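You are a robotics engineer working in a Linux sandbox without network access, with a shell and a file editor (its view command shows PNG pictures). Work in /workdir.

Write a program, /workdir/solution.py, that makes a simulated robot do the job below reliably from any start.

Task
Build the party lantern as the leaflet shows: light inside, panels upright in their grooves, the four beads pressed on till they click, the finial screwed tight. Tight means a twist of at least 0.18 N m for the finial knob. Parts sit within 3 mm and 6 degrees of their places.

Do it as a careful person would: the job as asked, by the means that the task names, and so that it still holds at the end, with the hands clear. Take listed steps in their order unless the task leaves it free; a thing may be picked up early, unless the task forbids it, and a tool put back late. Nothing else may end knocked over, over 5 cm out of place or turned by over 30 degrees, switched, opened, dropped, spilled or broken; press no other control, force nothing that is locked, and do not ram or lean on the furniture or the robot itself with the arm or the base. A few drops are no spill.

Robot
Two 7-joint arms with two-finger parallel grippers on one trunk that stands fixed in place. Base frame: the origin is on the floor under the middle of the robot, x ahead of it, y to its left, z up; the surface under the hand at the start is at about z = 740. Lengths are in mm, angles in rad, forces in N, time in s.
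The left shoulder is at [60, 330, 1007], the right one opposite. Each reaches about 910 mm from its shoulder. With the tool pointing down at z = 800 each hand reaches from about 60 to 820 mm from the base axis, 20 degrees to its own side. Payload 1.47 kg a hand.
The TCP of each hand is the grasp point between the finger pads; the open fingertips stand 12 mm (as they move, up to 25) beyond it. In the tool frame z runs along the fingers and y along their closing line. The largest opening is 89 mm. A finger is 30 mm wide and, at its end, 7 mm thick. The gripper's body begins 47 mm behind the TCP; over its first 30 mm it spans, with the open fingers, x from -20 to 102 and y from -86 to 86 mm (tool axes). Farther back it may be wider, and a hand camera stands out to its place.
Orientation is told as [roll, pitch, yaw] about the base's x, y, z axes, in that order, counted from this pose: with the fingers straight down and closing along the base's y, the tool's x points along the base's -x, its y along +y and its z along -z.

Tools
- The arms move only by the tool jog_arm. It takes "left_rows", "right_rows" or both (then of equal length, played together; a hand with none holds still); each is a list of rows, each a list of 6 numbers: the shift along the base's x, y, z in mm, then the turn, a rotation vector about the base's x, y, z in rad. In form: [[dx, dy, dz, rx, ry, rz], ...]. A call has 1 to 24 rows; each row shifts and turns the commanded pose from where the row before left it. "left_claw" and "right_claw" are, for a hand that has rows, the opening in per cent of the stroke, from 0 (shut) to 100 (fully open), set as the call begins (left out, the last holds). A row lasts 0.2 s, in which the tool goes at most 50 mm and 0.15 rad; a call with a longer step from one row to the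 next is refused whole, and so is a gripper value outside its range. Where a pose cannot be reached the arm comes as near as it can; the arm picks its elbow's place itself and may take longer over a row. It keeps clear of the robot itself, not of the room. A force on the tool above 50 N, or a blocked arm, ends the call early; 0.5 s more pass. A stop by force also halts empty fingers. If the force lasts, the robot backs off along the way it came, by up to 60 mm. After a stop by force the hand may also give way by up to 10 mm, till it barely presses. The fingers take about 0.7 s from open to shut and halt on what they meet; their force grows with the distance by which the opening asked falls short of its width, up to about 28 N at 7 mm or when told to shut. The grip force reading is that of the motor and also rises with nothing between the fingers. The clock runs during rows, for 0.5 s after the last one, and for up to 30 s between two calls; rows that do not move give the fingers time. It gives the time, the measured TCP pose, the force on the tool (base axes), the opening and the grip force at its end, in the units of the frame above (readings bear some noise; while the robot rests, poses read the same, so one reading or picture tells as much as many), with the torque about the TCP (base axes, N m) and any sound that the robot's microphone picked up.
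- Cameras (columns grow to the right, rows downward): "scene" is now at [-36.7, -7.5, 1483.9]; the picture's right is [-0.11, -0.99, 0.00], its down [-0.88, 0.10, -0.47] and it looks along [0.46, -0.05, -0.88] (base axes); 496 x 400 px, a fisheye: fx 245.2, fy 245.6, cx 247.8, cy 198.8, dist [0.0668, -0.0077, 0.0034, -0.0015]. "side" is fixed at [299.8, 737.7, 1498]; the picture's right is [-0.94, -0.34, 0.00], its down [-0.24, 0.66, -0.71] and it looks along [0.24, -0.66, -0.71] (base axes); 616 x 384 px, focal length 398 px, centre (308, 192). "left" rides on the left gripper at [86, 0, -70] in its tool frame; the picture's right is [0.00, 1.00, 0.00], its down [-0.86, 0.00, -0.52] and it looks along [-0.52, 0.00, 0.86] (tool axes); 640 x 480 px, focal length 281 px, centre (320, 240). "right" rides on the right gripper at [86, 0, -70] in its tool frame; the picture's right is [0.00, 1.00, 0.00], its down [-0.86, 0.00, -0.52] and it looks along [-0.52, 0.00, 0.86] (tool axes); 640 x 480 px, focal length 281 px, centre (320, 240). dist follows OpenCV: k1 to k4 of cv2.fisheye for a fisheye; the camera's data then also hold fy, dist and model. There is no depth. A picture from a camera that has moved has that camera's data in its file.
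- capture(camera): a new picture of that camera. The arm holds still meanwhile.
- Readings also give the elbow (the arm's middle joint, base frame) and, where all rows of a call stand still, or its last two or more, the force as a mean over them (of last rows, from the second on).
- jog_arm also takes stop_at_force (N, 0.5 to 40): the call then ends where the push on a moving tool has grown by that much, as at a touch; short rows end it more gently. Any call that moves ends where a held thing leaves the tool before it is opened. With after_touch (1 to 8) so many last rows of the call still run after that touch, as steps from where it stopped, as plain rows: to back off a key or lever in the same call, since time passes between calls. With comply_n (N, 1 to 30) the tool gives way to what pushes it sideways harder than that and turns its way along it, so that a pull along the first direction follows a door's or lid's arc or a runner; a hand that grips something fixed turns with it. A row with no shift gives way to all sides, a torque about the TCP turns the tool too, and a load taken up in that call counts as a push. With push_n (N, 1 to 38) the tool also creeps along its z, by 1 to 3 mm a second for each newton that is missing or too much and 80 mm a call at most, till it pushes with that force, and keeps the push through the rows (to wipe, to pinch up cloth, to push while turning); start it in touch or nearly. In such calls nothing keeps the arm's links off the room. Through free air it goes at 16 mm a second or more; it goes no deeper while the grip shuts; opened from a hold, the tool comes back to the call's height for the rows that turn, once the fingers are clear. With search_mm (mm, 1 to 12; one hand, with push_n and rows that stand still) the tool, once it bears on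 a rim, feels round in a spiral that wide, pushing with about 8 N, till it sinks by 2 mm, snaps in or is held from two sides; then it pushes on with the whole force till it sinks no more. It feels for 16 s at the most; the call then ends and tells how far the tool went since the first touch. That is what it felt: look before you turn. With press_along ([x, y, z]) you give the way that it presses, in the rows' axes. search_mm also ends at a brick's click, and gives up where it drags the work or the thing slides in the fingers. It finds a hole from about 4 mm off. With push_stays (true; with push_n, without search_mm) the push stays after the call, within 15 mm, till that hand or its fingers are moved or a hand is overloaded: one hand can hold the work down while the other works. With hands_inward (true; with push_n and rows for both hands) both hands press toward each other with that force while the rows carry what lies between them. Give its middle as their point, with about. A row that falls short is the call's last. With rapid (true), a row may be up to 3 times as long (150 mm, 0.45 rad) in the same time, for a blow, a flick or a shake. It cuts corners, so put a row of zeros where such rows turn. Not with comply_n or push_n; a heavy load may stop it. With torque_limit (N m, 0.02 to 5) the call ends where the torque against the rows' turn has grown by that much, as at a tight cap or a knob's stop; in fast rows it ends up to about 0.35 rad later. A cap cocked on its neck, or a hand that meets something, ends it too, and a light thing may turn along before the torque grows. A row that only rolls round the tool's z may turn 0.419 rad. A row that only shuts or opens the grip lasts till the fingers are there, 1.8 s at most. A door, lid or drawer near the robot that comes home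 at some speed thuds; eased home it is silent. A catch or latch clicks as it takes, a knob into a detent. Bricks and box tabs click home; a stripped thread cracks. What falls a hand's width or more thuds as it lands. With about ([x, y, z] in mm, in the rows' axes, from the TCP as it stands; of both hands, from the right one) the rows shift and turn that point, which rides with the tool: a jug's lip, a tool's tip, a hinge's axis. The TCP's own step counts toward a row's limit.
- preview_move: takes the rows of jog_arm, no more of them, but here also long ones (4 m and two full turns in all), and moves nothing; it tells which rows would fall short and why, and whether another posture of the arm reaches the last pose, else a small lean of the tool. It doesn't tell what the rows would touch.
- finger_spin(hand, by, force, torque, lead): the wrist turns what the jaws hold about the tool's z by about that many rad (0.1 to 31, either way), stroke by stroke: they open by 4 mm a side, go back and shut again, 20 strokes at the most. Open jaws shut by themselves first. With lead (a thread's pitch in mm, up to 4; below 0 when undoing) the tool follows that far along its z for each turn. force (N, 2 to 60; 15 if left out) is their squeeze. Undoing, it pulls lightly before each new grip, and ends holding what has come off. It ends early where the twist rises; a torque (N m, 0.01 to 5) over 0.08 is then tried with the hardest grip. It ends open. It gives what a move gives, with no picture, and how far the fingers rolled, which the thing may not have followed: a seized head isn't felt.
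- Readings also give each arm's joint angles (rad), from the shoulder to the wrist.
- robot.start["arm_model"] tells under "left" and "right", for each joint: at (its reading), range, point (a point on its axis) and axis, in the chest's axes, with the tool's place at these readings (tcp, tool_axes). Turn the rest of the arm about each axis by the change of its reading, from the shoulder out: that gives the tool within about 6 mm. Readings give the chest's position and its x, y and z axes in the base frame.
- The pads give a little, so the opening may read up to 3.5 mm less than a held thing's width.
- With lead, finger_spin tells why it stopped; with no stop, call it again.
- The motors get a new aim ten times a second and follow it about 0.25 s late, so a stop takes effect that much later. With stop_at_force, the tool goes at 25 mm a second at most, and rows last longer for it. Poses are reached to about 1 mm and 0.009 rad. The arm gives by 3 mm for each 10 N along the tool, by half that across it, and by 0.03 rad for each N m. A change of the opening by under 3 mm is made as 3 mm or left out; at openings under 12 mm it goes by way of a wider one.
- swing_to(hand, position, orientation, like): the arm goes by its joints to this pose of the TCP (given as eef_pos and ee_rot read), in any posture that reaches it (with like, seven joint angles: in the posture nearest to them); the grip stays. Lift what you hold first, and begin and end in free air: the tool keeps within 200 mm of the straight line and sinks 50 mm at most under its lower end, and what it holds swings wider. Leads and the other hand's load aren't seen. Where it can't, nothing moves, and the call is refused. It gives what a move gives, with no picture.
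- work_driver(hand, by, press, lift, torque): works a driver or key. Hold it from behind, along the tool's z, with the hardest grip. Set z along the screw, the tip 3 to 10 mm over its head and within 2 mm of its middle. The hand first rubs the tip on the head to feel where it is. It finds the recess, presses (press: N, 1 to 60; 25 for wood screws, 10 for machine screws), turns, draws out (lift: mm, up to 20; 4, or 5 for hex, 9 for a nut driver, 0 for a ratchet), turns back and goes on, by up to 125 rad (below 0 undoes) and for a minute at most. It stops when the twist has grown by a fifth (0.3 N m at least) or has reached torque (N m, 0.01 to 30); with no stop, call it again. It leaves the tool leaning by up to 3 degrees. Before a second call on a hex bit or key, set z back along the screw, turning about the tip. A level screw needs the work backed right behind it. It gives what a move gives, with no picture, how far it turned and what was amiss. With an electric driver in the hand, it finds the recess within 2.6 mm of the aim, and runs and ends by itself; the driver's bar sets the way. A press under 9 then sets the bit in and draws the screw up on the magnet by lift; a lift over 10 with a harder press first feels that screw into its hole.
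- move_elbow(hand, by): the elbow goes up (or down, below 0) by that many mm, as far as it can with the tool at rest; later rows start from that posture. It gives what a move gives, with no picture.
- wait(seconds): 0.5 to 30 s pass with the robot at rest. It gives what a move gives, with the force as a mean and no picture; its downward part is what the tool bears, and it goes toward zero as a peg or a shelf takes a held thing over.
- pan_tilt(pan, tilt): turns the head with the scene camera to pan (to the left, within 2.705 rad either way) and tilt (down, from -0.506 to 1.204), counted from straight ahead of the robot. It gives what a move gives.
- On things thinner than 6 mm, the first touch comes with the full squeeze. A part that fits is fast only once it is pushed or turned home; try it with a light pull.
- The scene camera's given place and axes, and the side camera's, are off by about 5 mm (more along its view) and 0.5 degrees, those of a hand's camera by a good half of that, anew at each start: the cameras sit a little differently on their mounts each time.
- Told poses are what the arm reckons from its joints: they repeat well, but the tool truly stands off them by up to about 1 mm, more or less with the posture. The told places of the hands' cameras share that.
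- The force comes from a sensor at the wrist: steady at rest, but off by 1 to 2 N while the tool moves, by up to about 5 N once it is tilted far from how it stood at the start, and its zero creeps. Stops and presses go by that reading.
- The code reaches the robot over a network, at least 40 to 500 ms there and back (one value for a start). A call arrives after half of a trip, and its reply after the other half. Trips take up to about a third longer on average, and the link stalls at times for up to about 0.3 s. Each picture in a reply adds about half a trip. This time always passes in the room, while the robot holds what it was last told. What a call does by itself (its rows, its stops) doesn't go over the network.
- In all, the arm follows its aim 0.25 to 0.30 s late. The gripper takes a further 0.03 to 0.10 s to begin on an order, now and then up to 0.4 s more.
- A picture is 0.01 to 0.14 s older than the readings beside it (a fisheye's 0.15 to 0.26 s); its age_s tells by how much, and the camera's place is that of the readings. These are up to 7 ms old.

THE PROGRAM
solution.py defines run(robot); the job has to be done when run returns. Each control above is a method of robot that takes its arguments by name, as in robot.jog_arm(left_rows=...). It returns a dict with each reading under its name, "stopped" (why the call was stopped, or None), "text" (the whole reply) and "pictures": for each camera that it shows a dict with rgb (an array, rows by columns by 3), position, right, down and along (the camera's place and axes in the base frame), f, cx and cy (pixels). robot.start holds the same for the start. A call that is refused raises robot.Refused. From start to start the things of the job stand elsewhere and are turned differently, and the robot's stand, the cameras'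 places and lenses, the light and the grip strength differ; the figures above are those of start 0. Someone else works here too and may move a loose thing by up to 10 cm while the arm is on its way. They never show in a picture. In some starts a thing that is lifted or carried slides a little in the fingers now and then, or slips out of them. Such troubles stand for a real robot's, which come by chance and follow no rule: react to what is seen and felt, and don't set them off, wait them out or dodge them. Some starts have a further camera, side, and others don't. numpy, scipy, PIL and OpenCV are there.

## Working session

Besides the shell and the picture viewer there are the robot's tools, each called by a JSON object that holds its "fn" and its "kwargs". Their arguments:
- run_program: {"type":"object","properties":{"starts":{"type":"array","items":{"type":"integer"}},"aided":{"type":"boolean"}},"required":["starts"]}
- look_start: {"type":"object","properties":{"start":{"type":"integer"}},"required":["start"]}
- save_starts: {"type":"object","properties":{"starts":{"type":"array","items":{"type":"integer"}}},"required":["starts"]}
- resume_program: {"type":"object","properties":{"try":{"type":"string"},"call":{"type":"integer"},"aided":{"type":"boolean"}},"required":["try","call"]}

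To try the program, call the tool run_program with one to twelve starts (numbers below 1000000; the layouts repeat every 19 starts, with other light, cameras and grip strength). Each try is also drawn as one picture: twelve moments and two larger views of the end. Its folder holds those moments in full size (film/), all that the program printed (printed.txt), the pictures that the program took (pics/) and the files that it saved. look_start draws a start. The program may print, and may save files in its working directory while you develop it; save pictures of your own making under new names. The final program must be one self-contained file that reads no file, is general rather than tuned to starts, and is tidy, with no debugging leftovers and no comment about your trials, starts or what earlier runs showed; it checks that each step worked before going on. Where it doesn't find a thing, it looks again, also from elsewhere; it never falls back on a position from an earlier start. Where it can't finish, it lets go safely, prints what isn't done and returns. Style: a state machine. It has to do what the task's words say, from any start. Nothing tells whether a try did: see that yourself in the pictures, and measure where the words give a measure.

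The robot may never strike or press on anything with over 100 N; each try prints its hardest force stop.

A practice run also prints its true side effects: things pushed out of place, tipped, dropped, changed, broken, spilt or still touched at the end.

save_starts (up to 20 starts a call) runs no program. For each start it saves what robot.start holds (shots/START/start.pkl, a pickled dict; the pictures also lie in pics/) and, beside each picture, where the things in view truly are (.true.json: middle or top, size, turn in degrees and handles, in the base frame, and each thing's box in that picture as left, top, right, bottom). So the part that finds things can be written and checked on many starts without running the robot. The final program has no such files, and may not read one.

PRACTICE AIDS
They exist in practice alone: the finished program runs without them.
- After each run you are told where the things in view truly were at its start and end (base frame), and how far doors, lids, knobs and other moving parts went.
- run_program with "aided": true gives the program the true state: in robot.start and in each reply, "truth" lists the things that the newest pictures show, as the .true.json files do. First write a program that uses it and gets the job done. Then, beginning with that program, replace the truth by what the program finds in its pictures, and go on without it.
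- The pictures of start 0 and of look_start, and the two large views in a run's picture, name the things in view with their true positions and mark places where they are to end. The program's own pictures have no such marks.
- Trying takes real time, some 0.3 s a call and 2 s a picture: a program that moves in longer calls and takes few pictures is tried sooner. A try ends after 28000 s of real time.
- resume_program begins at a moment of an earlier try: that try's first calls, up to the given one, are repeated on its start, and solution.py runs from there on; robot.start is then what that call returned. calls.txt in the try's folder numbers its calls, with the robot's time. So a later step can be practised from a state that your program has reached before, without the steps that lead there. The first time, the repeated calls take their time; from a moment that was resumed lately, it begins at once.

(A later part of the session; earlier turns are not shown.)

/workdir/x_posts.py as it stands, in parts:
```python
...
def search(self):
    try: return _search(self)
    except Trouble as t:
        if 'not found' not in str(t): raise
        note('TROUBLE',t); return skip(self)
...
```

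{"fn": "run_program", "kwargs": {"starts": [1,3,4,5,6,7,9,10,13,14,16,18], "aided": true}}

```text
start 1: the program ran to its end; ended at 370 s after 193 calls; force stops 0; side effects: none; picture: runs/025_start1/film.png
truly, at the start (base frame, mm): lantern base middle [435.0, 17.0, 822.0], turned -89.0 degrees; battery light middle [317.0, -345.0, 772.0], turned -120.0 degrees; lantern post middle [301.0, 169.0, 804.0], turned -89.0 degrees; lantern post middle [361.0, 171.0, 804.0], turned -89.0 degrees; lantern post middle [421.0, 172.0, 804.0], turned -89.0 degrees; lantern post middle [481.0, 174.0, 804.0], turned -89.0 degrees; blossom panel middle [296.0, 299.0, 799.0], turned -89.0 degrees; blossom panel middle [356.0, 300.0, 799.0], turned -89.0 degrees; blossom panel middle [416.0, 302.0, 799.0], turned -89.0 degrees; blossom panel middle [476.0, 304.0, 799.0], turned -89.0 degrees; top frame middle [478.0, -167.0, 755.0], turned -89.0 degrees; large roof middle [289.0, -192.0, 804.0], turned -95.0 degrees; small roof middle [458.0, -361.0, 762.0], turned 176.0 degrees; corner bead middle [230.0, 244.0, 759.0], turned 90.0 degrees; corner bead middle [311.0, 135.0, 759.0], turned 160.0 degrees; corner bead middle [222.0, 60.0, 749.0], turned -90.0 degrees
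truly, at the end (base frame, mm): lantern base middle [436.0, 17.0, 822.0], turned -89.0 degrees; battery light middle [436.0, 17.0, 792.0], turned -51.0 degrees; lantern post middle [492.0, -37.0, 816.0], turned -88.0 degrees; lantern post middle [380.0, 70.0, 816.0], turned -88.0 degrees; lantern post middle [382.0, -39.0, 816.0], turned -89.0 degrees; lantern post middle [489.0, 73.0, 816.0], turned 1.0 degrees; blossom panel middle [296.0, 299.0, 799.0], turned -89.0 degrees; blossom panel middle [356.0, 300.0, 799.0], turned -89.0 degrees; blossom panel middle [416.0, 302.0, 799.0], turned -89.0 degrees; blossom panel middle [476.0, 304.0, 799.0], turned -89.0 degrees; top frame middle [478.0, -167.0, 755.0], turned -89.0 degrees; large roof middle [289.0, -192.0, 804.0], turned -95.0 degrees; small roof middle [458.0, -361.0, 762.0], turned 176.0 degrees; corner bead middle [230.0, 244.0, 759.0], turned 90.0 degrees; corner bead middle [311.0, 135.0, 759.0], turned 160.0 degrees; corner bead middle [222.0, 60.0, 749.0], turned -90.0 degrees
carry: forced drop
check: the post is not in its place
carry: forced drop
carry: forced drop
stopped for development

start 3: the program ran to its end; ended at 369 s after 209 calls; force stops 0; side effects: none; picture: runs/025_start3/film.png
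truly, at the start (base frame, mm): lantern base middle [435.0, 16.0, 822.0], turned -90.0 degrees; battery light middle [286.0, -380.0, 768.0], turned -84.0 degrees; lantern post middle [306.0, 171.0, 804.0], turned -90.0 degrees; lantern post middle [366.0, 171.0, 804.0], turned -90.0 degrees; lantern post middle [426.0, 171.0, 804.0], turned -90.0 degrees; lantern post middle [486.0, 171.0, 804.0], turned -90.0 degrees; blossom panel middle [304.0, 301.0, 799.0], turned -90.0 degrees; blossom panel middle [364.0, 301.0, 799.0], turned -90.0 degrees; blossom panel middle [424.0, 301.0, 799.0], turned -90.0 degrees; blossom panel middle [484.0, 301.0, 799.0], turned -90.0 degrees; top frame middle [463.0, -191.0, 755.0], turned 80.0 degrees; large roof middle [280.0, -172.0, 804.0], turned 19.0 degrees; small roof middle [451.0, -346.0, 762.0], turned 6.0 degrees; corner bead middle [422.0, 216.0, 759.0], turned 59.0 degrees; corner bead middle [236.0, 81.0, 759.0], turned 95.0 degrees; corner bead middle [320.0, 84.0, 759.0], turned -87.0 degrees
truly, at the end (base frame, mm): lantern base middle [488.0, 50.0, 822.0], turned -93.0 degrees; battery light middle [488.0, 50.0, 792.0], turned 3.0 degrees; lantern post middle [541.0, -8.0, 816.0], turned 88.0 degrees; lantern post middle [431.0, -2.0, 816.0], turned -93.0 degrees; lantern post middle [435.0, 107.0, 816.0], turned 177.0 degrees; lantern post middle [545.0, 103.0, 816.0], turned 86.0 degrees; blossom panel middle [305.0, 301.0, 799.0], turned -90.0 degrees; blossom panel middle [365.0, 301.0, 799.0], turned -90.0 degrees; blossom panel middle [425.0, 301.0, 799.0], turned -90.0 degrees; blossom panel middle [485.0, 301.0, 799.0], turned -90.0 degrees; top frame middle [463.0, -191.0, 755.0], turned 80.0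 degrees; large roof middle [280.0, -172.0, 804.0], turned 19.0 degrees; small roof middle [451.0, -346.0, 762.0], turned 6.0 degrees; corner bead middle [422.0, 216.0, 759.0], turned 59.0 degrees; corner bead middle [236.0, 81.0, 759.0], turned 95.0 degrees; corner bead middle [320.0, 84.0, 759.0], turned -87.0 degrees
measure: the views of the base don't agree
carry: forced drop
carry: forced drop
carry: forced drop
stopped for development

start 4: the program ran to its end; ended at 453 s after 228 calls; force stops 0; side effects: none; picture: runs/025_start4/film.png
truly, at the start (base frame, mm): lantern base middle [487.0, 3.0, 822.0], turned 28.0 degrees; battery light middle [459.0, -374.0, 772.0], turned 82.0 degrees; lantern post middle [375.0, 156.0, 804.0], turned -90.0 degrees; lantern post middle [435.0, 156.0, 804.0], turned -90.0 degrees; lantern post middle [495.0, 156.0, 804.0], turned -90.0 degrees; lantern post middle [555.0, 156.0, 804.0], turned -90.0 degrees; blossom panel middle [373.0, 286.0, 799.0], turned -90.0 degrees; blossom panel middle [433.0, 286.0, 799.0], turned -90.0 degrees; blossom panel middle [493.0, 286.0, 799.0], turned -90.0 degrees; blossom panel middle [553.0, 286.0, 799.0], turned -90.0 degrees; top frame middle [544.0, -184.0, 755.0], turned -90.0 degrees; large roof middle [353.0, -220.0, 804.0], turned 85.0 degrees; small roof middle [568.0, -347.0, 762.0], turned 75.0 degrees; corner bead middle [314.0, 19.0, 759.0], turned 106.0 degrees; corner bead middle [315.0, 111.0, 759.0], turned -26.0 degrees; corner bead middle [318.0, 243.0, 759.0], turned -139.0 degrees
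truly, at the end (base frame, mm): lantern base middle [452.0, 44.0, 822.0], turned 36.0 degrees; battery light middle [453.0, 44.0, 792.0], turned 99.0 degrees; lantern post middle [441.0, -33.0, 816.0], turned -143.0 degrees; lantern post middle [375.0, 55.0, 816.0], turned 36.0 degrees; lantern post middle [465.0, 121.0, 816.0], turned -54.0 degrees; lantern post middle [529.0, 31.0, 816.0], turned 127.0 degrees; blossom panel middle [373.0, 286.0, 799.0], turned -90.0 degrees; blossom panel middle [433.0, 286.0, 799.0], turned -90.0 degrees; blossom panel middle [493.0, 286.0, 799.0], turned -90.0 degrees; blossom panel middle [553.0, 286.0, 799.0], turned -90.0 degrees; top frame middle [544.0, -184.0, 755.0], turned -90.0 degrees; large roof middle [353.0, -220.0, 804.0], turned 85.0 degrees; small roof middle [568.0, -347.0, 762.0], turned 75.0 degrees; corner bead middle [314.0, 19.0, 759.0], turned 106.0 degrees; corner bead middle [315.0, 111.0, 759.0], turned -26.0 degrees; corner bead middle [318.0, 243.0, 759.0], turned -139.0 degrees
carry: forced drop
carry: forced drop
carry: forced drop
stopped for development

start 5: the program ran to its end; ended at 387 s after 235 calls; force stops 0; side effects: none; picture: runs/025_start5/film.png
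truly, at the start (base frame, mm): lantern base middle [440.0, -50.0, 822.0], turned -90.0 degrees; battery light middle [224.0, -388.0, 768.0], turned 93.0 degrees; lantern post middle [310.0, 105.0, 804.0], turned -90.0 degrees; lantern post middle [370.0, 105.0, 804.0], turned -90.0 degrees; lantern post middle [430.0, 105.0, 804.0], turned -90.0 degrees; lantern post middle [490.0, 105.0, 804.0], turned -90.0 degrees; blossom panel middle [309.0, 235.0, 799.0], turned -90.0 degrees; blossom panel middle [369.0, 235.0, 799.0], turned -90.0 degrees; blossom panel middle [429.0, 235.0, 799.0], turned -90.0 degrees; blossom panel middle [489.0, 235.0, 799.0], turned -90.0 degrees; top frame middle [478.0, -235.0, 755.0], turned -90.0 degrees; large roof middle [313.0, -245.0, 804.0], turned -90.0 degrees; small roof middle [699.0, -380.0, 753.0], turned 103.0 degrees; corner bead middle [395.0, 145.0, 759.0], turned 70.0 degrees; corner bead middle [227.0, 234.0, 750.0], turned -151.0 degrees; corner bead middle [266.0, 171.0, 759.0], turned -4.0 degrees
truly, at the end (base frame, mm): lantern base middle [441.0, -50.0, 822.0], turned -90.0 degrees; battery light middle [441.0, -50.0, 792.0], turned -154.0 degrees; lantern post middle [496.0, -105.0, 816.0], turned -90.0 degrees; lantern post middle [386.0, 6.0, 816.0], turned -90.0 degrees; lantern post middle [386.0, -104.0, 816.0], turned -90.0 degrees; lantern post middle [496.0, 6.0, 816.0], turned -180.0 degrees; blossom panel middle [309.0, 235.0, 799.0], turned -90.0 degrees; blossom panel middle [369.0, 235.0, 799.0], turned -90.0 degrees; blossom panel middle [429.0, 235.0, 799.0], turned -90.0 degrees; blossom panel middle [489.0, 235.0, 799.0], turned -90.0 degrees; top frame middle [478.0, -235.0, 755.0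], turned -90.0 degrees; large roof middle [313.0, -245.0, 804.0], turned -90.0 degrees; small roof middle [699.0, -380.0, 753.0], turned 103.0 degrees; corner bead middle [395.0, 145.0, 759.0], turned 70.0 degrees; corner bead middle [227.0, 234.0, 750.0], turned -151.0 degrees; corner bead middle [266.0, 171.0, 759.0], turned -4.0 degrees
carry: forced drop
carry: forced drop
check: the post is not in its place
carry: forced drop
stopped for development

start 6: the program ran to its end; ended at 423 s after 224 calls; force stops 0; side effects: none; picture: runs/025_start6/film.png
truly, at the start (base frame, mm): lantern base middle [542.0, 35.0, 822.0], turned 178.0 degrees; battery light middle [414.0, -312.0, 772.0], turned -164.0 degrees; lantern post middle [418.0, 207.0, 804.0], turned -90.0 degrees; lantern post middle [478.0, 207.0, 804.0], turned -90.0 degrees; lantern post middle [538.0, 207.0, 804.0], turned -90.0 degrees; lantern post middle [598.0, 207.0, 804.0], turned -90.0 degrees; blossom panel middle [417.0, 337.0, 799.0], turned -90.0 degrees; blossom panel middle [477.0, 337.0, 799.0], turned -90.0 degrees; blossom panel middle [537.0, 337.0, 799.0], turned -90.0 degrees; blossom panel middle [597.0, 337.0, 799.0], turned -90.0 degrees; top frame middle [584.0, -133.0, 755.0], turned -90.0 degrees; large roof middle [379.0, -130.0, 804.0], turned -90.0 degrees; small roof middle [625.0, -303.0, 762.0], turned 40.0 degrees; corner bead middle [333.0, 157.0, 749.0], turned 90.0 degrees; corner bead middle [437.0, 125.0, 759.0], turned -179.0 degrees; corner bead middle [490.0, 247.0, 759.0], turned -1.0 degrees
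truly, at the end (base frame, mm): lantern base middle [543.0, 35.0, 822.0], turned 178.0 degrees; battery light middle [542.0, 35.0, 792.0], turned -102.0 degrees; lantern post middle [596.0, -23.0, 816.0], turned -3.0 degrees; lantern post middle [490.0, 92.0, 816.0], turned -2.0 degrees; lantern post middle [485.0, -18.0, 816.0], turned -93.0 degrees; lantern post middle [600.0, 88.0, 816.0], turned -92.0 degrees; blossom panel middle [417.0, 337.0, 799.0], turned -90.0 degrees; blossom panel middle [477.0, 337.0, 799.0], turned -90.0 degrees; blossom panel middle [537.0, 337.0, 799.0], turned -90.0 degrees; blossom panel middle [597.0, 337.0, 799.0], turned -90.0 degrees; top frame middle [584.0, -133.0, 755.0], turned -90.0 degrees; large roof middle [379.0, -130.0, 804.0], turned -90.0 degrees; small roof middle [625.0, -303.0, 762.0], turned 40.0 degrees; corner bead middle [333.0, 157.0, 749.0], turned 90.0 degrees; corner bead middle [437.0, 125.0, 759.0], turned -179.0 degrees; corner bead middle [490.0, 247.0, 759.0], turned -1.0 degrees
carry: forced drop
check: the post is not in its place
carry: forced drop
carry: forced drop
stopped for development

start 7: the program ran to its end; ended at 426 s after 222 calls; force stops 0; side effects: none; picture: runs/025_start7/film.png
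truly, at the start (base frame, mm): lantern base middle [440.0, -50.0, 822.0], turned -90.0 degrees; battery light middle [244.0, -383.0, 772.0], turned 25.0 degrees; lantern post middle [310.0, 105.0, 804.0], turned -90.0 degrees; lantern post middle [370.0, 105.0, 804.0], turned -90.0 degrees; lantern post middle [430.0, 105.0, 804.0], turned -90.0 degrees; lantern post middle [490.0, 105.0, 804.0], turned -90.0 degrees; blossom panel middle [309.0, 235.0, 799.0], turned -90.0 degrees; blossom panel middle [369.0, 235.0, 799.0], turned -90.0 degrees; blossom panel middle [429.0, 235.0, 799.0], turned -90.0 degrees; blossom panel middle [489.0, 235.0, 799.0], turned -90.0 degrees; top frame middle [499.0, -222.0, 755.0], turned 85.0 degrees; large roof middle [310.0, -265.0, 804.0], turned 171.0 degrees; small roof middle [550.0, -372.0, 762.0], turned -103.0 degrees; corner bead middle [275.0, 161.0, 759.0], turned -14.0 degrees; corner bead middle [229.0, 162.0, 750.0], turned 112.0 degrees; corner bead middle [266.0, 100.0, 759.0], turned 98.0 degrees
truly, at the end (base frame, mm): lantern base middle [441.0, -50.0, 822.0], turned -89.0 degrees; battery light middle [440.0, -51.0, 792.0], turned 119.0 degrees; lantern post middle [496.0, -104.0, 816.0], turned -179.0 degrees; lantern post middle [385.0, 4.0, 816.0], turned 1.0 degrees; lantern post middle [387.0, -106.0, 816.0], turned 91.0 degrees; lantern post middle [495.0, 6.0, 816.0], turned -89.0 degrees; blossom panel middle [309.0, 235.0, 799.0], turned -90.0 degrees; blossom panel middle [369.0, 235.0, 799.0], turned -90.0 degrees; blossom panel middle [429.0, 235.0, 799.0], turned -90.0 degrees; blossom panel middle [489.0, 235.0, 799.0], turned -90.0 degrees; top frame middle [499.0, -222.0, 755.0],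 turned 86.0 degrees; large roof middle [310.0, -265.0, 804.0], turned 171.0 degrees; small roof middle [550.0, -372.0, 762.0], turned -103.0 degrees; corner bead middle [275.0, 161.0, 759.0], turned -14.0 degrees; corner bead middle [229.0, 162.0, 750.0], turned 112.0 degrees; corner bead middle [266.0, 100.0, 759.0], turned 98.0 degrees
carry: forced drop
check: the post is not in its place
carry: forced drop
check: the post is not in its place
carry: forced drop
stopped for development

start 9: the program ran to its end; ended at 475 s after 249 calls; force stops 0; side effects: none; picture: runs/025_start9/film.png
truly, at the start (base frame, mm): lantern base middle [491.0, 2.0, 822.0], turned -90.0 degrees; battery light middle [381.0, -299.0, 772.0], turned -15.0 degrees; lantern post middle [361.0, 157.0, 804.0], turned -90.0 degrees; lantern post middle [421.0, 157.0, 804.0], turned -90.0 degrees; lantern post middle [481.0, 157.0, 804.0], turned -90.0 degrees; lantern post middle [541.0, 157.0, 804.0], turned -90.0 degrees; blossom panel middle [360.0, 287.0, 799.0], turned -90.0 degrees; blossom panel middle [420.0, 287.0, 799.0], turned -90.0 degrees; blossom panel middle [480.0, 287.0, 799.0], turned -90.0 degrees; blossom panel middle [540.0, 287.0, 799.0], turned -90.0 degrees; top frame middle [529.0, -183.0, 755.0], turned -90.0 degrees; large roof middle [364.0, -193.0, 804.0], turned -90.0 degrees; small roof middle [598.0, -337.0, 762.0], turned 84.0 degrees; corner bead middle [295.0, -80.0, 759.0], turned 63.0 degrees; corner bead middle [494.0, 203.0, 759.0], turned 170.0 degrees; corner bead middle [387.0, -100.0, 759.0], turned 142.0 degrees
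truly, at the end (base frame, mm): lantern base middle [491.0, 3.0, 822.0], turned -90.0 degrees; battery light middle [492.0, 4.0, 792.0], turned 49.0 degrees; lantern post middle [546.0, -52.0, 816.0], turned -180.0 degrees; lantern post middle [436.0, 58.0, 816.0], turned -179.0 degrees; lantern post middle [546.0, 58.0, 816.0], turned -90.0 degrees; lantern post middle [436.0, -52.0, 816.0], turned -90.0 degrees; blossom panel middle [360.0, 287.0, 799.0], turned -90.0 degrees; blossom panel middle [420.0, 287.0, 799.0], turned -90.0 degrees; blossom panel middle [480.0, 287.0, 799.0], turned -90.0 degrees; blossom panel middle [540.0, 287.0, 799.0], turned -90.0 degrees; top frame middle [529.0, -183.0, 755.0], turned -90.0 degrees; large roof middle [364.0, -193.0, 804.0], turned -90.0 degrees; small roof middle [598.0, -337.0, 762.0], turned 84.0 degrees; corner bead middle [295.0, -80.0, 759.0], turned 63.0 degrees; corner bead middle [479.0, 208.0, 759.0], turned 171.0 degrees; corner bead middle [387.0, -100.0, 759.0], turned 142.0 degrees
carry: forced drop
check: the post is not in its place
carry: forced drop
carry: forced drop
approach: the right arm fell short of its pose
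stopped for development

start 10: the program ran to its end; ended at 501 s after 253 calls; force stops 0; side effects: none; picture: runs/025_start10/film.png
truly, at the start (base frame, mm): lantern base middle [640.0, 0.0, 822.0], turned -90.0 degrees; battery light middle [491.0, -346.0, 772.0], turned -95.0 degrees; lantern post middle [510.0, 155.0, 804.0], turned -90.0 degrees; lantern post middle [570.0, 155.0, 804.0], turned -90.0 degrees; lantern post middle [630.0, 155.0, 804.0], turned -90.0 degrees; lantern post middle [690.0, 155.0, 804.0], turned -90.0 degrees; blossom panel middle [509.0, 285.0, 799.0], turned -90.0 degrees; blossom panel middle [569.0, 285.0, 799.0], turned -90.0 degrees; blossom panel middle [629.0, 285.0, 799.0], turned -90.0 degrees; blossom panel middle [689.0, 285.0, 799.0], turned -90.0 degrees; top frame middle [656.0, -229.0, 755.0], turned -91.0 degrees; large roof middle [484.0, -187.0, 804.0], turned 85.0 degrees; small roof middle [738.0, -387.0, 761.0], turned -121.0 degrees; corner bead middle [461.0, 335.0, 759.0], turned 25.0 degrees; corner bead middle [460.0, 133.0, 759.0], turned 81.0 degrees; corner bead middle [429.0, -42.0, 749.0], turned 87.0 degrees
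truly, at the end (base frame, mm): lantern base middle [624.0, -57.0, 822.0], turned -85.0 degrees; battery light middle [625.0, -57.0, 792.0], turned -60.0 degrees; lantern post middle [684.0, -107.0, 816.0], turned -84.0 degrees; lantern post middle [565.0, -7.0, 816.0], turned -85.0 degrees; lantern post middle [575.0, -116.0, 816.0], turned -85.0 degrees; lantern post middle [675.0, 3.0, 816.0], turned -85.0 degrees; blossom panel middle [509.0, 285.0, 799.0], turned -90.0 degrees; blossom panel middle [569.0, 285.0, 799.0], turned -90.0 degrees; blossom panel middle [629.0, 285.0, 799.0], turned -90.0 degrees; blossom panel middle [689.0, 285.0, 799.0], turned -90.0 degrees; top frame middle [656.0, -229.0, 755.0], turned -91.0 degrees; large roof middle [484.0, -187.0, 804.0], turned 85.0 degrees; small roof middle [738.0, -387.0, 761.0], turned -121.0 degrees; corner bead middle [461.0, 335.0, 759.0], turned 25.0 degrees; corner bead middle [460.0, 133.0, 759.0], turned 81.0 degrees; corner bead middle [429.0, -42.0, 749.0], turned 87.0 degrees
measure: the views of the base don't agree
carry: forced drop
check: the post is not in its place
carry: forced drop
carry: forced drop
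stopped for development

start 13: the program ran to its end; ended at 338 s after 188 calls; force stops 0; side effects: none; picture: runs/025_start13/film.png
truly, at the start (base frame, mm): lantern base middle [513.0, 22.0, 822.0], turned 82.0 degrees; battery light middle [414.0, -345.0, 772.0], turned -93.0 degrees; lantern post middle [414.0, 165.0, 804.0], turned -89.0 degrees; lantern post middle [474.0, 167.0, 804.0], turned -89.0 degrees; lantern post middle [534.0, 168.0, 804.0], turned -89.0 degrees; lantern post middle [594.0, 169.0, 804.0], turned -89.0 degrees; blossom panel middle [411.0, 295.0, 799.0], turned -89.0 degrees; blossom panel middle [471.0, 296.0, 799.0], turned -89.0 degrees; blossom panel middle [531.0, 298.0, 799.0], turned -89.0 degrees; blossom panel middle [591.0, 299.0, 799.0], turned -89.0 degrees; top frame middle [589.0, -171.0, 755.0], turned -89.0 degrees; large roof middle [424.0, -184.0, 804.0], turned -89.0 degrees; small roof middle [663.0, -375.0, 761.0], turned 104.0 degrees; corner bead middle [379.0, 141.0, 759.0], turned -145.0 degrees; corner bead middle [330.0, -9.0, 750.0], turned 174.0 degrees; corner bead middle [361.0, 211.0, 759.0], turned -84.0 degrees
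truly, at the end (base frame, mm): lantern base middle [514.0, 22.0, 822.0], turned 82.0 degrees; battery light middle [515.0, 22.0, 792.0], turned -47.0 degrees; lantern post middle [561.0, -40.0, 816.0], turned 83.0 degrees; lantern post middle [467.0, 84.0, 816.0], turned -8.0 degrees; lantern post middle [453.0, -25.0, 816.0], turned 172.0 degrees; lantern post middle [576.0, 69.0, 816.0], turned -7.0 degrees; blossom panel middle [411.0, 295.0, 799.0], turned -89.0 degrees; blossom panel middle [471.0, 296.0, 799.0], turned -89.0 degrees; blossom panel middle [531.0, 298.0, 799.0], turned -89.0 degrees; blossom panel middle [591.0, 299.0, 799.0], turned -89.0 degrees; top frame middle [589.0, -171.0, 755.0], turned -89.0 degrees; large roof middle [424.0, -184.0, 804.0], turned -89.0 degrees; small roof middle [663.0, -375.0, 761.0], turned 104.0 degrees; corner bead middle [379.0, 141.0, 759.0], turned -145.0 degrees; corner bead middle [330.0, -9.0, 750.0], turned 174.0 degrees; corner bead middle [361.0, 211.0, 759.0], turned -84.0 degrees
carry: forced drop
carry: forced drop
carry: forced drop
stopped for development

start 14: the program ran to its end; ended at 302 s after 186 calls; force stops 0; side effects: none; picture: runs/025_start14/film.png
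truly, at the start (base frame, mm): lantern base middle [427.0, 26.0, 822.0], turned -90.0 degrees; battery light middle [328.0, -293.0, 772.0], turned 84.0 degrees; lantern post middle [295.0, 180.0, 804.0], turned -90.0 degrees; lantern post middle [355.0, 180.0, 804.0], turned -90.0 degrees; lantern post middle [415.0, 181.0, 804.0], turned -90.0 degrees; lantern post middle [475.0, 181.0, 804.0], turned -90.0 degrees; blossom panel middle [293.0, 310.0, 799.0], turned -90.0 degrees; blossom panel middle [353.0, 310.0, 799.0], turned -90.0 degrees; blossom panel middle [413.0, 311.0, 799.0], turned -90.0 degrees; blossom panel middle [473.0, 311.0, 799.0], turned -90.0 degrees; top frame middle [466.0, -159.0, 755.0], turned -90.0 degrees; large roof middle [301.0, -170.0, 804.0], turned -90.0 degrees; small roof middle [539.0, -340.0, 762.0], turned -81.0 degrees; corner bead middle [286.0, 23.0, 759.0], turned -176.0 degrees; corner bead middle [391.0, 143.0, 759.0], turned 165.0 degrees; corner bead middle [285.0, 229.0, 759.0], turned 145.0 degrees
truly, at the end (base frame, mm): lantern base middle [427.0, 25.0, 822.0], turned -89.0 degrees; battery light middle [428.0, 26.0, 792.0], turned 143.0 degrees; lantern post middle [484.0, -29.0, 816.0], turned -89.0 degrees; lantern post middle [372.0, 79.0, 816.0], turned -179.0 degrees; lantern post middle [373.0, -30.0, 816.0], turned 0.0 degrees; lantern post middle [482.0, 82.0, 816.0], turned 1.0 degrees; blossom panel middle [293.0, 310.0, 799.0], turned -90.0 degrees; blossom panel middle [353.0, 310.0, 799.0], turned -90.0 degrees; blossom panel middle [413.0, 311.0, 799.0], turned -90.0 degrees; blossom panel middle [473.0, 311.0, 799.0], turned -90.0 degrees; top frame middle [466.0, -159.0, 755.0], turned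 -90.0 degrees; large roof middle [301.0, -170.0, 804.0], turned -90.0 degrees; small roof middle [539.0, -340.0, 762.0], turned -81.0 degrees; corner bead middle [226.0, 327.0, 759.0], turned -12.0 degrees; corner bead middle [286.0, 23.0, 759.0], turned -176.0 degrees; corner bead middle [391.0, 143.0, 759.0], turned 165.0 degrees
carry: forced drop
carry: forced drop
carry: forced drop
stopped for development

start 16: the program ran to its end; ended at 355 s after 204 calls; force stops 0; side effects: none; picture: runs/025_start16/film.png
truly, at the start (base frame, mm): lantern base middle [580.0, 83.0, 822.0], turned -92.0 degrees; battery light middle [397.0, -210.0, 772.0], turned 148.0 degrees; lantern post middle [455.0, 242.0, 804.0], turned -92.0 degrees; lantern post middle [515.0, 240.0, 804.0], turned -92.0 degrees; lantern post middle [575.0, 238.0, 804.0], turned -92.0 degrees; lantern post middle [635.0, 236.0, 804.0], turned -92.0 degrees; blossom panel middle [458.0, 372.0, 799.0], turned -92.0 degrees; blossom panel middle [518.0, 370.0, 799.0], turned -92.0 degrees; blossom panel middle [578.0, 368.0, 799.0], turned -92.0 degrees; blossom panel middle [638.0, 366.0, 799.0], turned -92.0 degrees; top frame middle [612.0, -103.0, 755.0], turned -92.0 degrees; large roof middle [447.0, -108.0, 804.0], turned -92.0 degrees; small roof middle [643.0, -309.0, 761.0], turned 152.0 degrees; corner bead middle [439.0, -13.0, 759.0], turned 122.0 degrees; corner bead middle [398.0, 82.0, 759.0], turned 63.0 degrees; corner bead middle [495.0, 189.0, 759.0], turned -43.0 degrees
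truly, at the end (base frame, mm): lantern base middle [518.0, 95.0, 822.0], turned -90.0 degrees; battery light middle [519.0, 95.0, 792.0], turned -135.0 degrees; lantern post middle [573.0, 40.0, 816.0], turned 1.0 degrees; lantern post middle [464.0, 150.0, 816.0], turned -90.0 degrees; lantern post middle [573.0, 150.0, 816.0], turned -180.0 degrees; lantern post middle [464.0, 40.0, 816.0], turned -90.0 degrees; blossom panel middle [458.0, 372.0, 799.0], turned -92.0 degrees; blossom panel middle [518.0, 370.0, 799.0], turned -92.0 degrees; blossom panel middle [578.0, 368.0, 799.0], turned -92.0 degrees; blossom panel middle [638.0, 366.0, 799.0], turned -92.0 degrees; top frame middle [612.0, -103.0, 755.0], turned -92.0 degrees; large roof middle [447.0, -108.0, 804.0], turned -92.0 degrees; small roof middle [643.0, -309.0, 761.0], turned 153.0 degrees; corner bead middle [398.0, 82.0, 759.0], turned 63.0 degrees; corner bead middle [495.0, 189.0, 759.0], turned -43.0 degrees; corner bead middle [394.0, 25.0, 759.0], turned -141.0 degrees
measure: the views of the base don't agree
carry: forced drop
carry: forced drop
carry: forced drop
stopped for development

start 18: the program ran to its end; ended at 458 s after 256 calls; force stops 0; side effects: none; picture: runs/025_start18/film.png
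truly, at the start (base frame, mm): lantern base middle [436.0, 32.0, 822.0], turned -21.0 degrees; battery light middle [322.0, -323.0, 772.0], turned -13.0 degrees; lantern post middle [310.0, 155.0, 804.0], turned -90.0 degrees; lantern post middle [370.0, 155.0, 804.0], turned -90.0 degrees; lantern post middle [430.0, 155.0, 804.0], turned -90.0 degrees; lantern post middle [490.0, 155.0, 804.0], turned -90.0 degrees; blossom panel middle [309.0, 285.0, 799.0], turned -90.0 degrees; blossom panel middle [369.0, 285.0, 799.0], turned -90.0 degrees; blossom panel middle [429.0, 285.0, 799.0], turned -90.0 degrees; blossom panel middle [489.0, 285.0, 799.0], turned -90.0 degrees; top frame middle [518.0, -163.0, 755.0], turned 1.0 degrees; large roof middle [283.0, -174.0, 804.0], turned -90.0 degrees; small roof middle [519.0, -369.0, 762.0], turned 168.0 degrees; corner bead middle [307.0, 364.0, 759.0], turned -122.0 degrees; corner bead middle [286.0, 263.0, 759.0], turned 4.0 degrees; corner bead middle [227.0, 184.0, 750.0], turned 123.0 degrees
truly, at the end (base frame, mm): lantern base middle [435.0, 31.0, 822.0], turned -20.0 degrees; battery light middle [436.0, 31.0, 792.0], turned 23.0 degrees; lantern post middle [468.0, -40.0, 816.0], turned -110.0 degrees; lantern post middle [403.0, 102.0, 816.0], turned -110.0 degrees; lantern post middle [365.0, -1.0, 816.0], turned -110.0 degrees; lantern post middle [506.0, 64.0, 816.0], turned -110.0 degrees; blossom panel middle [309.0, 285.0, 799.0], turned -90.0 degrees; blossom panel middle [369.0, 285.0, 799.0], turned -90.0 degrees; blossom panel middle [429.0, 285.0, 799.0], turned -90.0 degrees; blossom panel middle [489.0, 285.0, 799.0], turned -90.0 degrees; top frame middle [518.0, -163.0, 755.0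], turned 1.0 degrees; large roof middle [283.0, -174.0, 804.0], turned -90.0 degrees; small roof middle [519.0, -369.0, 762.0], turned 168.0 degrees; corner bead middle [307.0, 364.0, 759.0], turned -122.0 degrees; corner bead middle [286.0, 263.0, 759.0], turned 4.0 degrees; corner bead middle [227.0, 184.0, 750.0], turned 123.0 degrees
carry: forced drop
check: the post is not in its place
carry: forced drop
check: the post is not in its place
carry: forced drop
check: the post is not in its place
stopped for development
```

```bash
cd /workdir && for s in 1 3 4 5 6 7 9 10 13 14 16 18; do echo "# $s"; grep -E "FORCED|inspected post|plan post.* lean ([1-9])|TROUBLE [^f]|== (draw|make_room|set_down|search)|checked" runs/025_start$s/log.txt | sed -E 's/ +/ /g; s/ call.*//; s/\([^)]*\) \([^)]*\) (ok|no)/\1/; s/headroom.*//; s/FORCED DROP post/DROP/; s/inspected post/insp/; s/plan post//; s/(checked) \((.*) y.* t(.*)\) (\S+) .*/chk(\2 t\3 \4)/' | grep -vE "chk\(-?0\.[0-9],-?0\.[0-9],-?[01]\.[0-9] t[01]" | sed -E 's/DROP (\S+) .*/\nDROP \1/' | tr '\n' ' ' | sed 's/DROP/\n  DROP/g' | cut -c1-330; echo; done
```

```text
# 1
  
  DROP 0.65  chk(0.1,0.0,-3.4 t0.4 0.26)  chk(0.4,-0.3,134.4 t0.7 0.31) == search   
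  DROP 80 == search   
  DROP 60 == search  insp (574.3,-1.0,750.0 y80.5 t90.0) 0.68 0.92    right 18.43 lean 45.00 10.95 ok 

# 3
 TROUBLE the views of the base don't agree   
  DROP 45 == search  insp (550.7,132.4,760.4 y86.7 t94.6) 0.83 0.93    left 12.77 lean 45.00 5.95 ok   
  DROP 45 == search   
  DROP 62 == search  insp (584.3,-37.8,759.0 y-135.9 t90.0) 0.87 0.93    right 11.53 lean 45.00 6.45 ok 

# 4
  
  DROP 0.55 == search   
  DROP 62 == search   
  DROP 54 == search  insp (520.0,-52.0,759.0 y-105.6 t90.0) 0.59 0.50  == make_room == draw_lantern == make_room == draw_lantern   left 5.67 lean 90.00 1.45 ok == search  insp (511.9,-79.0,771.6 y-107.0 t90.0) 0.86 0.93    right 9.68 lean 45.00 1.95 ok 

# 5
== set_down   
  DROP 65 == search   
  DROP 0.51  chk(-0.2,0.0,9.1 t0.4 0.37) == search   
  DROP 48 == search  insp (470.9,-73.7,769.0 y-0.9 t0.0) 0.93 0.83  

# 6
  
  DROP 0.83  chk(0.0,0.0,8.0 t0.1 0.26)  insp (488.1,127.3,749.0 y-6.5 t0.0) 0.66 0.85    left 1.72 lean 10.00 0.00 ok   
  DROP 54 == search  insp (498.0,32.3,769.0 y-1.9 t0.0) 0.79 0.84    
  DROP 71 == search  insp (641.9,32.1,750.0 y29.2 t90.0) 0.62 0.84    left 10.47 lean 90.00 5.95 ok  insp (644.2,29.7,761.7 y34.6 t96.2) 0.74 0.90    left 17.80 lean 60.00 10.45 ok == set_down  insp (635.2,180.7,749.0 y-120.5 t0.0) 0.73 0.77  

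# 7
  
  DROP 0.72  chk(0.1,-0.0,-3.7 t0.4 0.37)  chk(-0.9,-0.1,133.9 t0.2 0.31) == search   
  DROP 0.74  chk(0.2,-0.0,-8.2 t1.1 0.33)  chk(-0.9,0.0,7.4 t0.5 0.43)  insp (400.8,-145.8,779.0 y92.6 t90.0) 0.90 0.93    right 8.28 lean 45.00 1.60 ok   
  DROP 60 == search  insp (428.3,12.0,779.0 y-27.1 t90.0) 0.91 0.88    right 7.34 lean 90.00 1.30 ok == set_down  insp (423.7,-421.0,759.0 y60.1 t90.0) 0.99 0.93    right 6.57 lean 30.00 1.45 ok 

# 9
  
  DROP 0.75 == search   
  DROP 61 == search  insp (426.4,112.5,749.0 y-0.9 t0.0) 0.93 0.85    
  DROP 64 == search  insp (534.6,96.5,759.0 y102.2 t90.0) 0.96 0.93    right 9.77 lean 90.00 1.95 ok  TROUBLE the right arm fell short of its pose  insp (511.4,204.0,759.0 y-77.8 t90.0) 0.94 0.90    right 9.67 lean 90.00 1.95 ok == set_down  insp (475.9,-377.0,759.0 y90.1 t90.0) 0.97 0.93    right 6.46 lean 45.00 1.45 ok  insp (

# 10
 TROUBLE the views of the base don't agree == draw_lantern   left 2.95 lean 20.00 0.50 ok   
  DROP 0.65  chk(0.0,-0.0,8.1 t0.0 0.23)  chk(1.3,0.1,132.7 t0.3 0.35) == search   left 2.44 lean 10.00 0.00 ok   
  DROP 82 == search  insp (600.6,-41.2,769.0 y12.6 t0.0) 0.77 0.81    right 2.30 lean 10.00 0.85 ok   
  DROP 58 == search  insp (752.0,-55.2,750.0 y17.9 t90.0) 0.49 0.67  == make_room == draw_lantern   right 14.76 lean 70.00 6.10 ok == search  insp (708.3,-48.0,766.9 y4.1 t99.3) 0.67 0.93    right 13.68 lean 70.00 5.95 ok == set_down  insp (545.8,101.2,759.0 y0.1 t90.0) 0.95 0.93    right 7.68 lean 45.00 1.45 ok 

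# 13
  
  DROP 0.62 == search   
  DROP 80 == search  insp (410.6,58.2,759.0 y170.3 t90.0) 0.94 0.91    right 5.92 lean 45.00 0.85 ok   
  DROP 0.66 == search  insp (376.2,113.1,759.0 y-71.9 t90.0) 0.90 0.93    right 9.82 lean 45.00 1.45 ok 

# 14
== search   
  DROP 60 == search   
  DROP 74 == search  insp (358.7,158.2,749.0 y81.2 t0.0) 0.87 0.75    left 1.90 lean 10.00 0.00 ok  chk(0.1,-0.1,-2.2 t0.3 0.88)   
  DROP 72 == search  insp (387.6,41.2,769.0 y91.3 t0.0) 0.91 0.81  

# 16
 TROUBLE the views of the base don't agree   
  DROP 0.65 == search  insp (574.0,190.6,749.0 y44.0 t0.0) 0.87 0.86    left 1.87 lean 10.00 0.00 ok   
  DROP 76 == search  insp (457.1,229.3,777.6 y105.8 t101.2) 0.61 0.87    right 21.04 lean 45.00 9.85 ok   
  DROP 60 == search  insp (625.2,97.3,759.0 y-63.0 t90.0) 0.93 0.93    right 8.44 lean 45.00 1.45 ok 

# 18
  
  DROP 0.69  chk(0.1,0.0,-2.4 t0.2 0.27)  chk(-1.4,0.4,133.6 t0.3 0.28)  insp (500.4,103.5,749.0 y49.2 t0.0) 0.85 0.84    left 1.66 lean 10.00 0.00 ok   
  DROP 0.79  chk(0.1,0.0,6.0 t0.3 0.31)  chk(-0.0,0.1,3.3 t0.4 0.27) == search   
  DROP 0.69  chk(0.1,-0.0,-2.7 t0.3 0.23)  chk(-0.0,0.1,3.9 t0.4 0.30) == search  insp (397.0,158.5,759.0 y51.5 t90.0) 0.79 0.89    left 13.53 lean 90.00 5.95 ok == set_down  insp (402.8,-178.3,759.0 y90.2 t90.0) 0.98 0.93    right 8.40 lean 60.00 1.95 ok == set_down  insp (476.9,-273.4,749.0 y119.6 t0.0) 0.89 0.83   insp (321.5
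```

```bash
cd /workdir && grep -n -B8 -A3 "fell short" runs/025_start9/log.txt | sed -E 's/TEXT (right|left) joints allow.*//; s/TRUTH.*//' | cut -c1-260; python3 lg.py 025_start18 -g "plan|insp|DROP" -w 150 | tail -9; python3 - <<'E'
import glob,re,numpy as np
for f in sorted(glob.glob('runs/025*/log.txt')):
    best=(0,)
    for l in open(f):
        if l.startswith('=='): st=l.split()[1]
        m=re.search(r' F\[(.*?)\]',l)
        if m: best=max(best,(round(float(np.linalg.norm(np.array(m[1].split(),float))),1),st,l.split()[0]))
    print(f[5:16],best,end='; ')
E
```

```text
384-162 swing_to hand=left position=[300.0, 500.0, 1090.0] orientation=[0.0, 0.0, 2.804437964062476] like=[0.05, -0.72, -0.44, 2.23, -0.28, 1.58, -0.6234516269233881] -> t306.4 [299.4 500.0 1090.3] [0 0.004 2.8] F[0.1 0.3 0.5] T[-0.03 0.02 0] o88.9 j7 0.03,-0.
385-163 preview_move right_rows=[217.5 677.8 -265.8 0.002 0.001 -0.089]x10 -> every row is in reach
386-164 preview_move right_rows=[151.3 191.5 -270.8 0.002 0.001 0.745]x20 -> every row is in reach
387-     plan post right 9.77 lean 90.00 1.95 (516.8,178.6,779.0 y102.2 t0.0) (450.7,-307.7,779.0 y150.0 t0.0) ok
388-== approach call 164 clock 306 real 1335 cpu 79 post 14 tries 2
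389-165 jog_arm right_rows=[211.2 670.9 -221.5 0.002 0.001 -0.089]x24 right_claw=38.20 -> t313.2 [511.4 171.2 868.9] [-0.003 0 1.8] F[0 0.3 0.3] T[-0.04 0 0.01] o34.3 j7 0.72,0.84,0.21,1.11,-0.17,1.21,2.27 
390-166 jog_arm right_rows=[6.2 6.9 -44.3 0 -0 0]x1 right_claw=38.20 -> t314.1 [519.3 179.3 829.3] [-0.009 -0.004 1.8] F[0.2 1.3 1.5] T[-0.18 0 -0.01] o34.3 j7 0.73,0.92,0.19,1.08,-0.17,1.15,2.27 
391-167 jog_arm right_rows=[-1.8 -0 -5.2 0 -0 0]x1 right_claw=38.20 -> t315.9 [515.5 178.4 818.2] [-0.002 0.002 1.8] F[0 0.3 0.2] T[-0.04 0 0.01] o34.3 j7 0.73,0.92,0.19,1.10,-0.17,1.13,2.28 
392:     TROUBLE the right arm fell short of its pose
393-== recover call 167 clock 316 real 1354 cpu 79 post 14 tries 3
394-168 jog_arm right_rows=[0 0 0 0 0 0]x1 right_claw=38.54 -> t316.9 [516.2 178.4 819.0] [-0.004 0 1.8] F[0.1 0.1 0] T[-0.01 0.01 0.01] o34.3 j7 0.73,0.93,0.19,1.10,-0.17,1.13,2.28 
395-169 jog_arm right_rows=[0 0 70.0 0 0 0]x2 -> t318.1 [515.9 177.6 888.2] [-0.002 0.002 1.8] F[0.1 0 -0.4] T[0 0.02 0] o34.3 j7 0.74,0.86,0.19,1.00,-0.15,1.28,2.26 
187  inspected post (402.8,-178.3,759.0 y90.2 t90.0) 0.98 0.93 headroom 0.00
192  plan post right 8.40 lean 60.00 1.95 (402.8,-163.3,779.8 y90.2 t30.0) (466.5,-255.8,843.9 y120.0 t60.0) ok
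208 == inspect call 208 clock 376 real 1677 cpu 81 post 14 tries 6
212  inspected post (476.9,-273.4,749.0 y119.6 t0.0) 0.89 0.83 headroom 0.00
214  plan post right 0.67 lean 0.00 0.00 (476.9,-273.4,849.0 y-150.4 t0.0) (365.3,0.0,860.0 y-110.2 t0.0) ok
232 == inspect call 232 clock 416 real 1887 cpu 83 post 13 tries 0
236  inspected post (321.5,92.4,759.0 y167.8 t90.0) 0.97 0.91 headroom 0.00
237  plan post right 6.72 lean 30.00 1.10 (215.7,115.2,769.0 y167.8 t60.0) (478.8,-42.7,869.5 y159.9 t30.0) no
239  plan post right 6.74 lean 45.00 1.10 (218.8,114.6,773.1 y167.8 t45.0) (482.6,-44.1,866.3 y159.9 t45.0) ok
025_start1/ (5.2, 'seat', '190'); 025_start10 (4.6, 'seat', '55'); 025_start13 (4.8, 'seat', '79'); 025_start14 (3.4, 'seat', '183'); 025_start16 (4.7, 'seat', '91'); 025_start18 (5.0, 'seat', '133'); 025_start3/ (5.1, 'seat', '157'); 025_start4/ (5.2, 'seat', '122'); 025_start5/ (4.4, 'seat', '170'); 025_start6/ (5.4, 'seat', '106'); 025_start7/ (3.8, 'seat', '154'); 025_start9/ (3.9, 'seat', '88'); 
```

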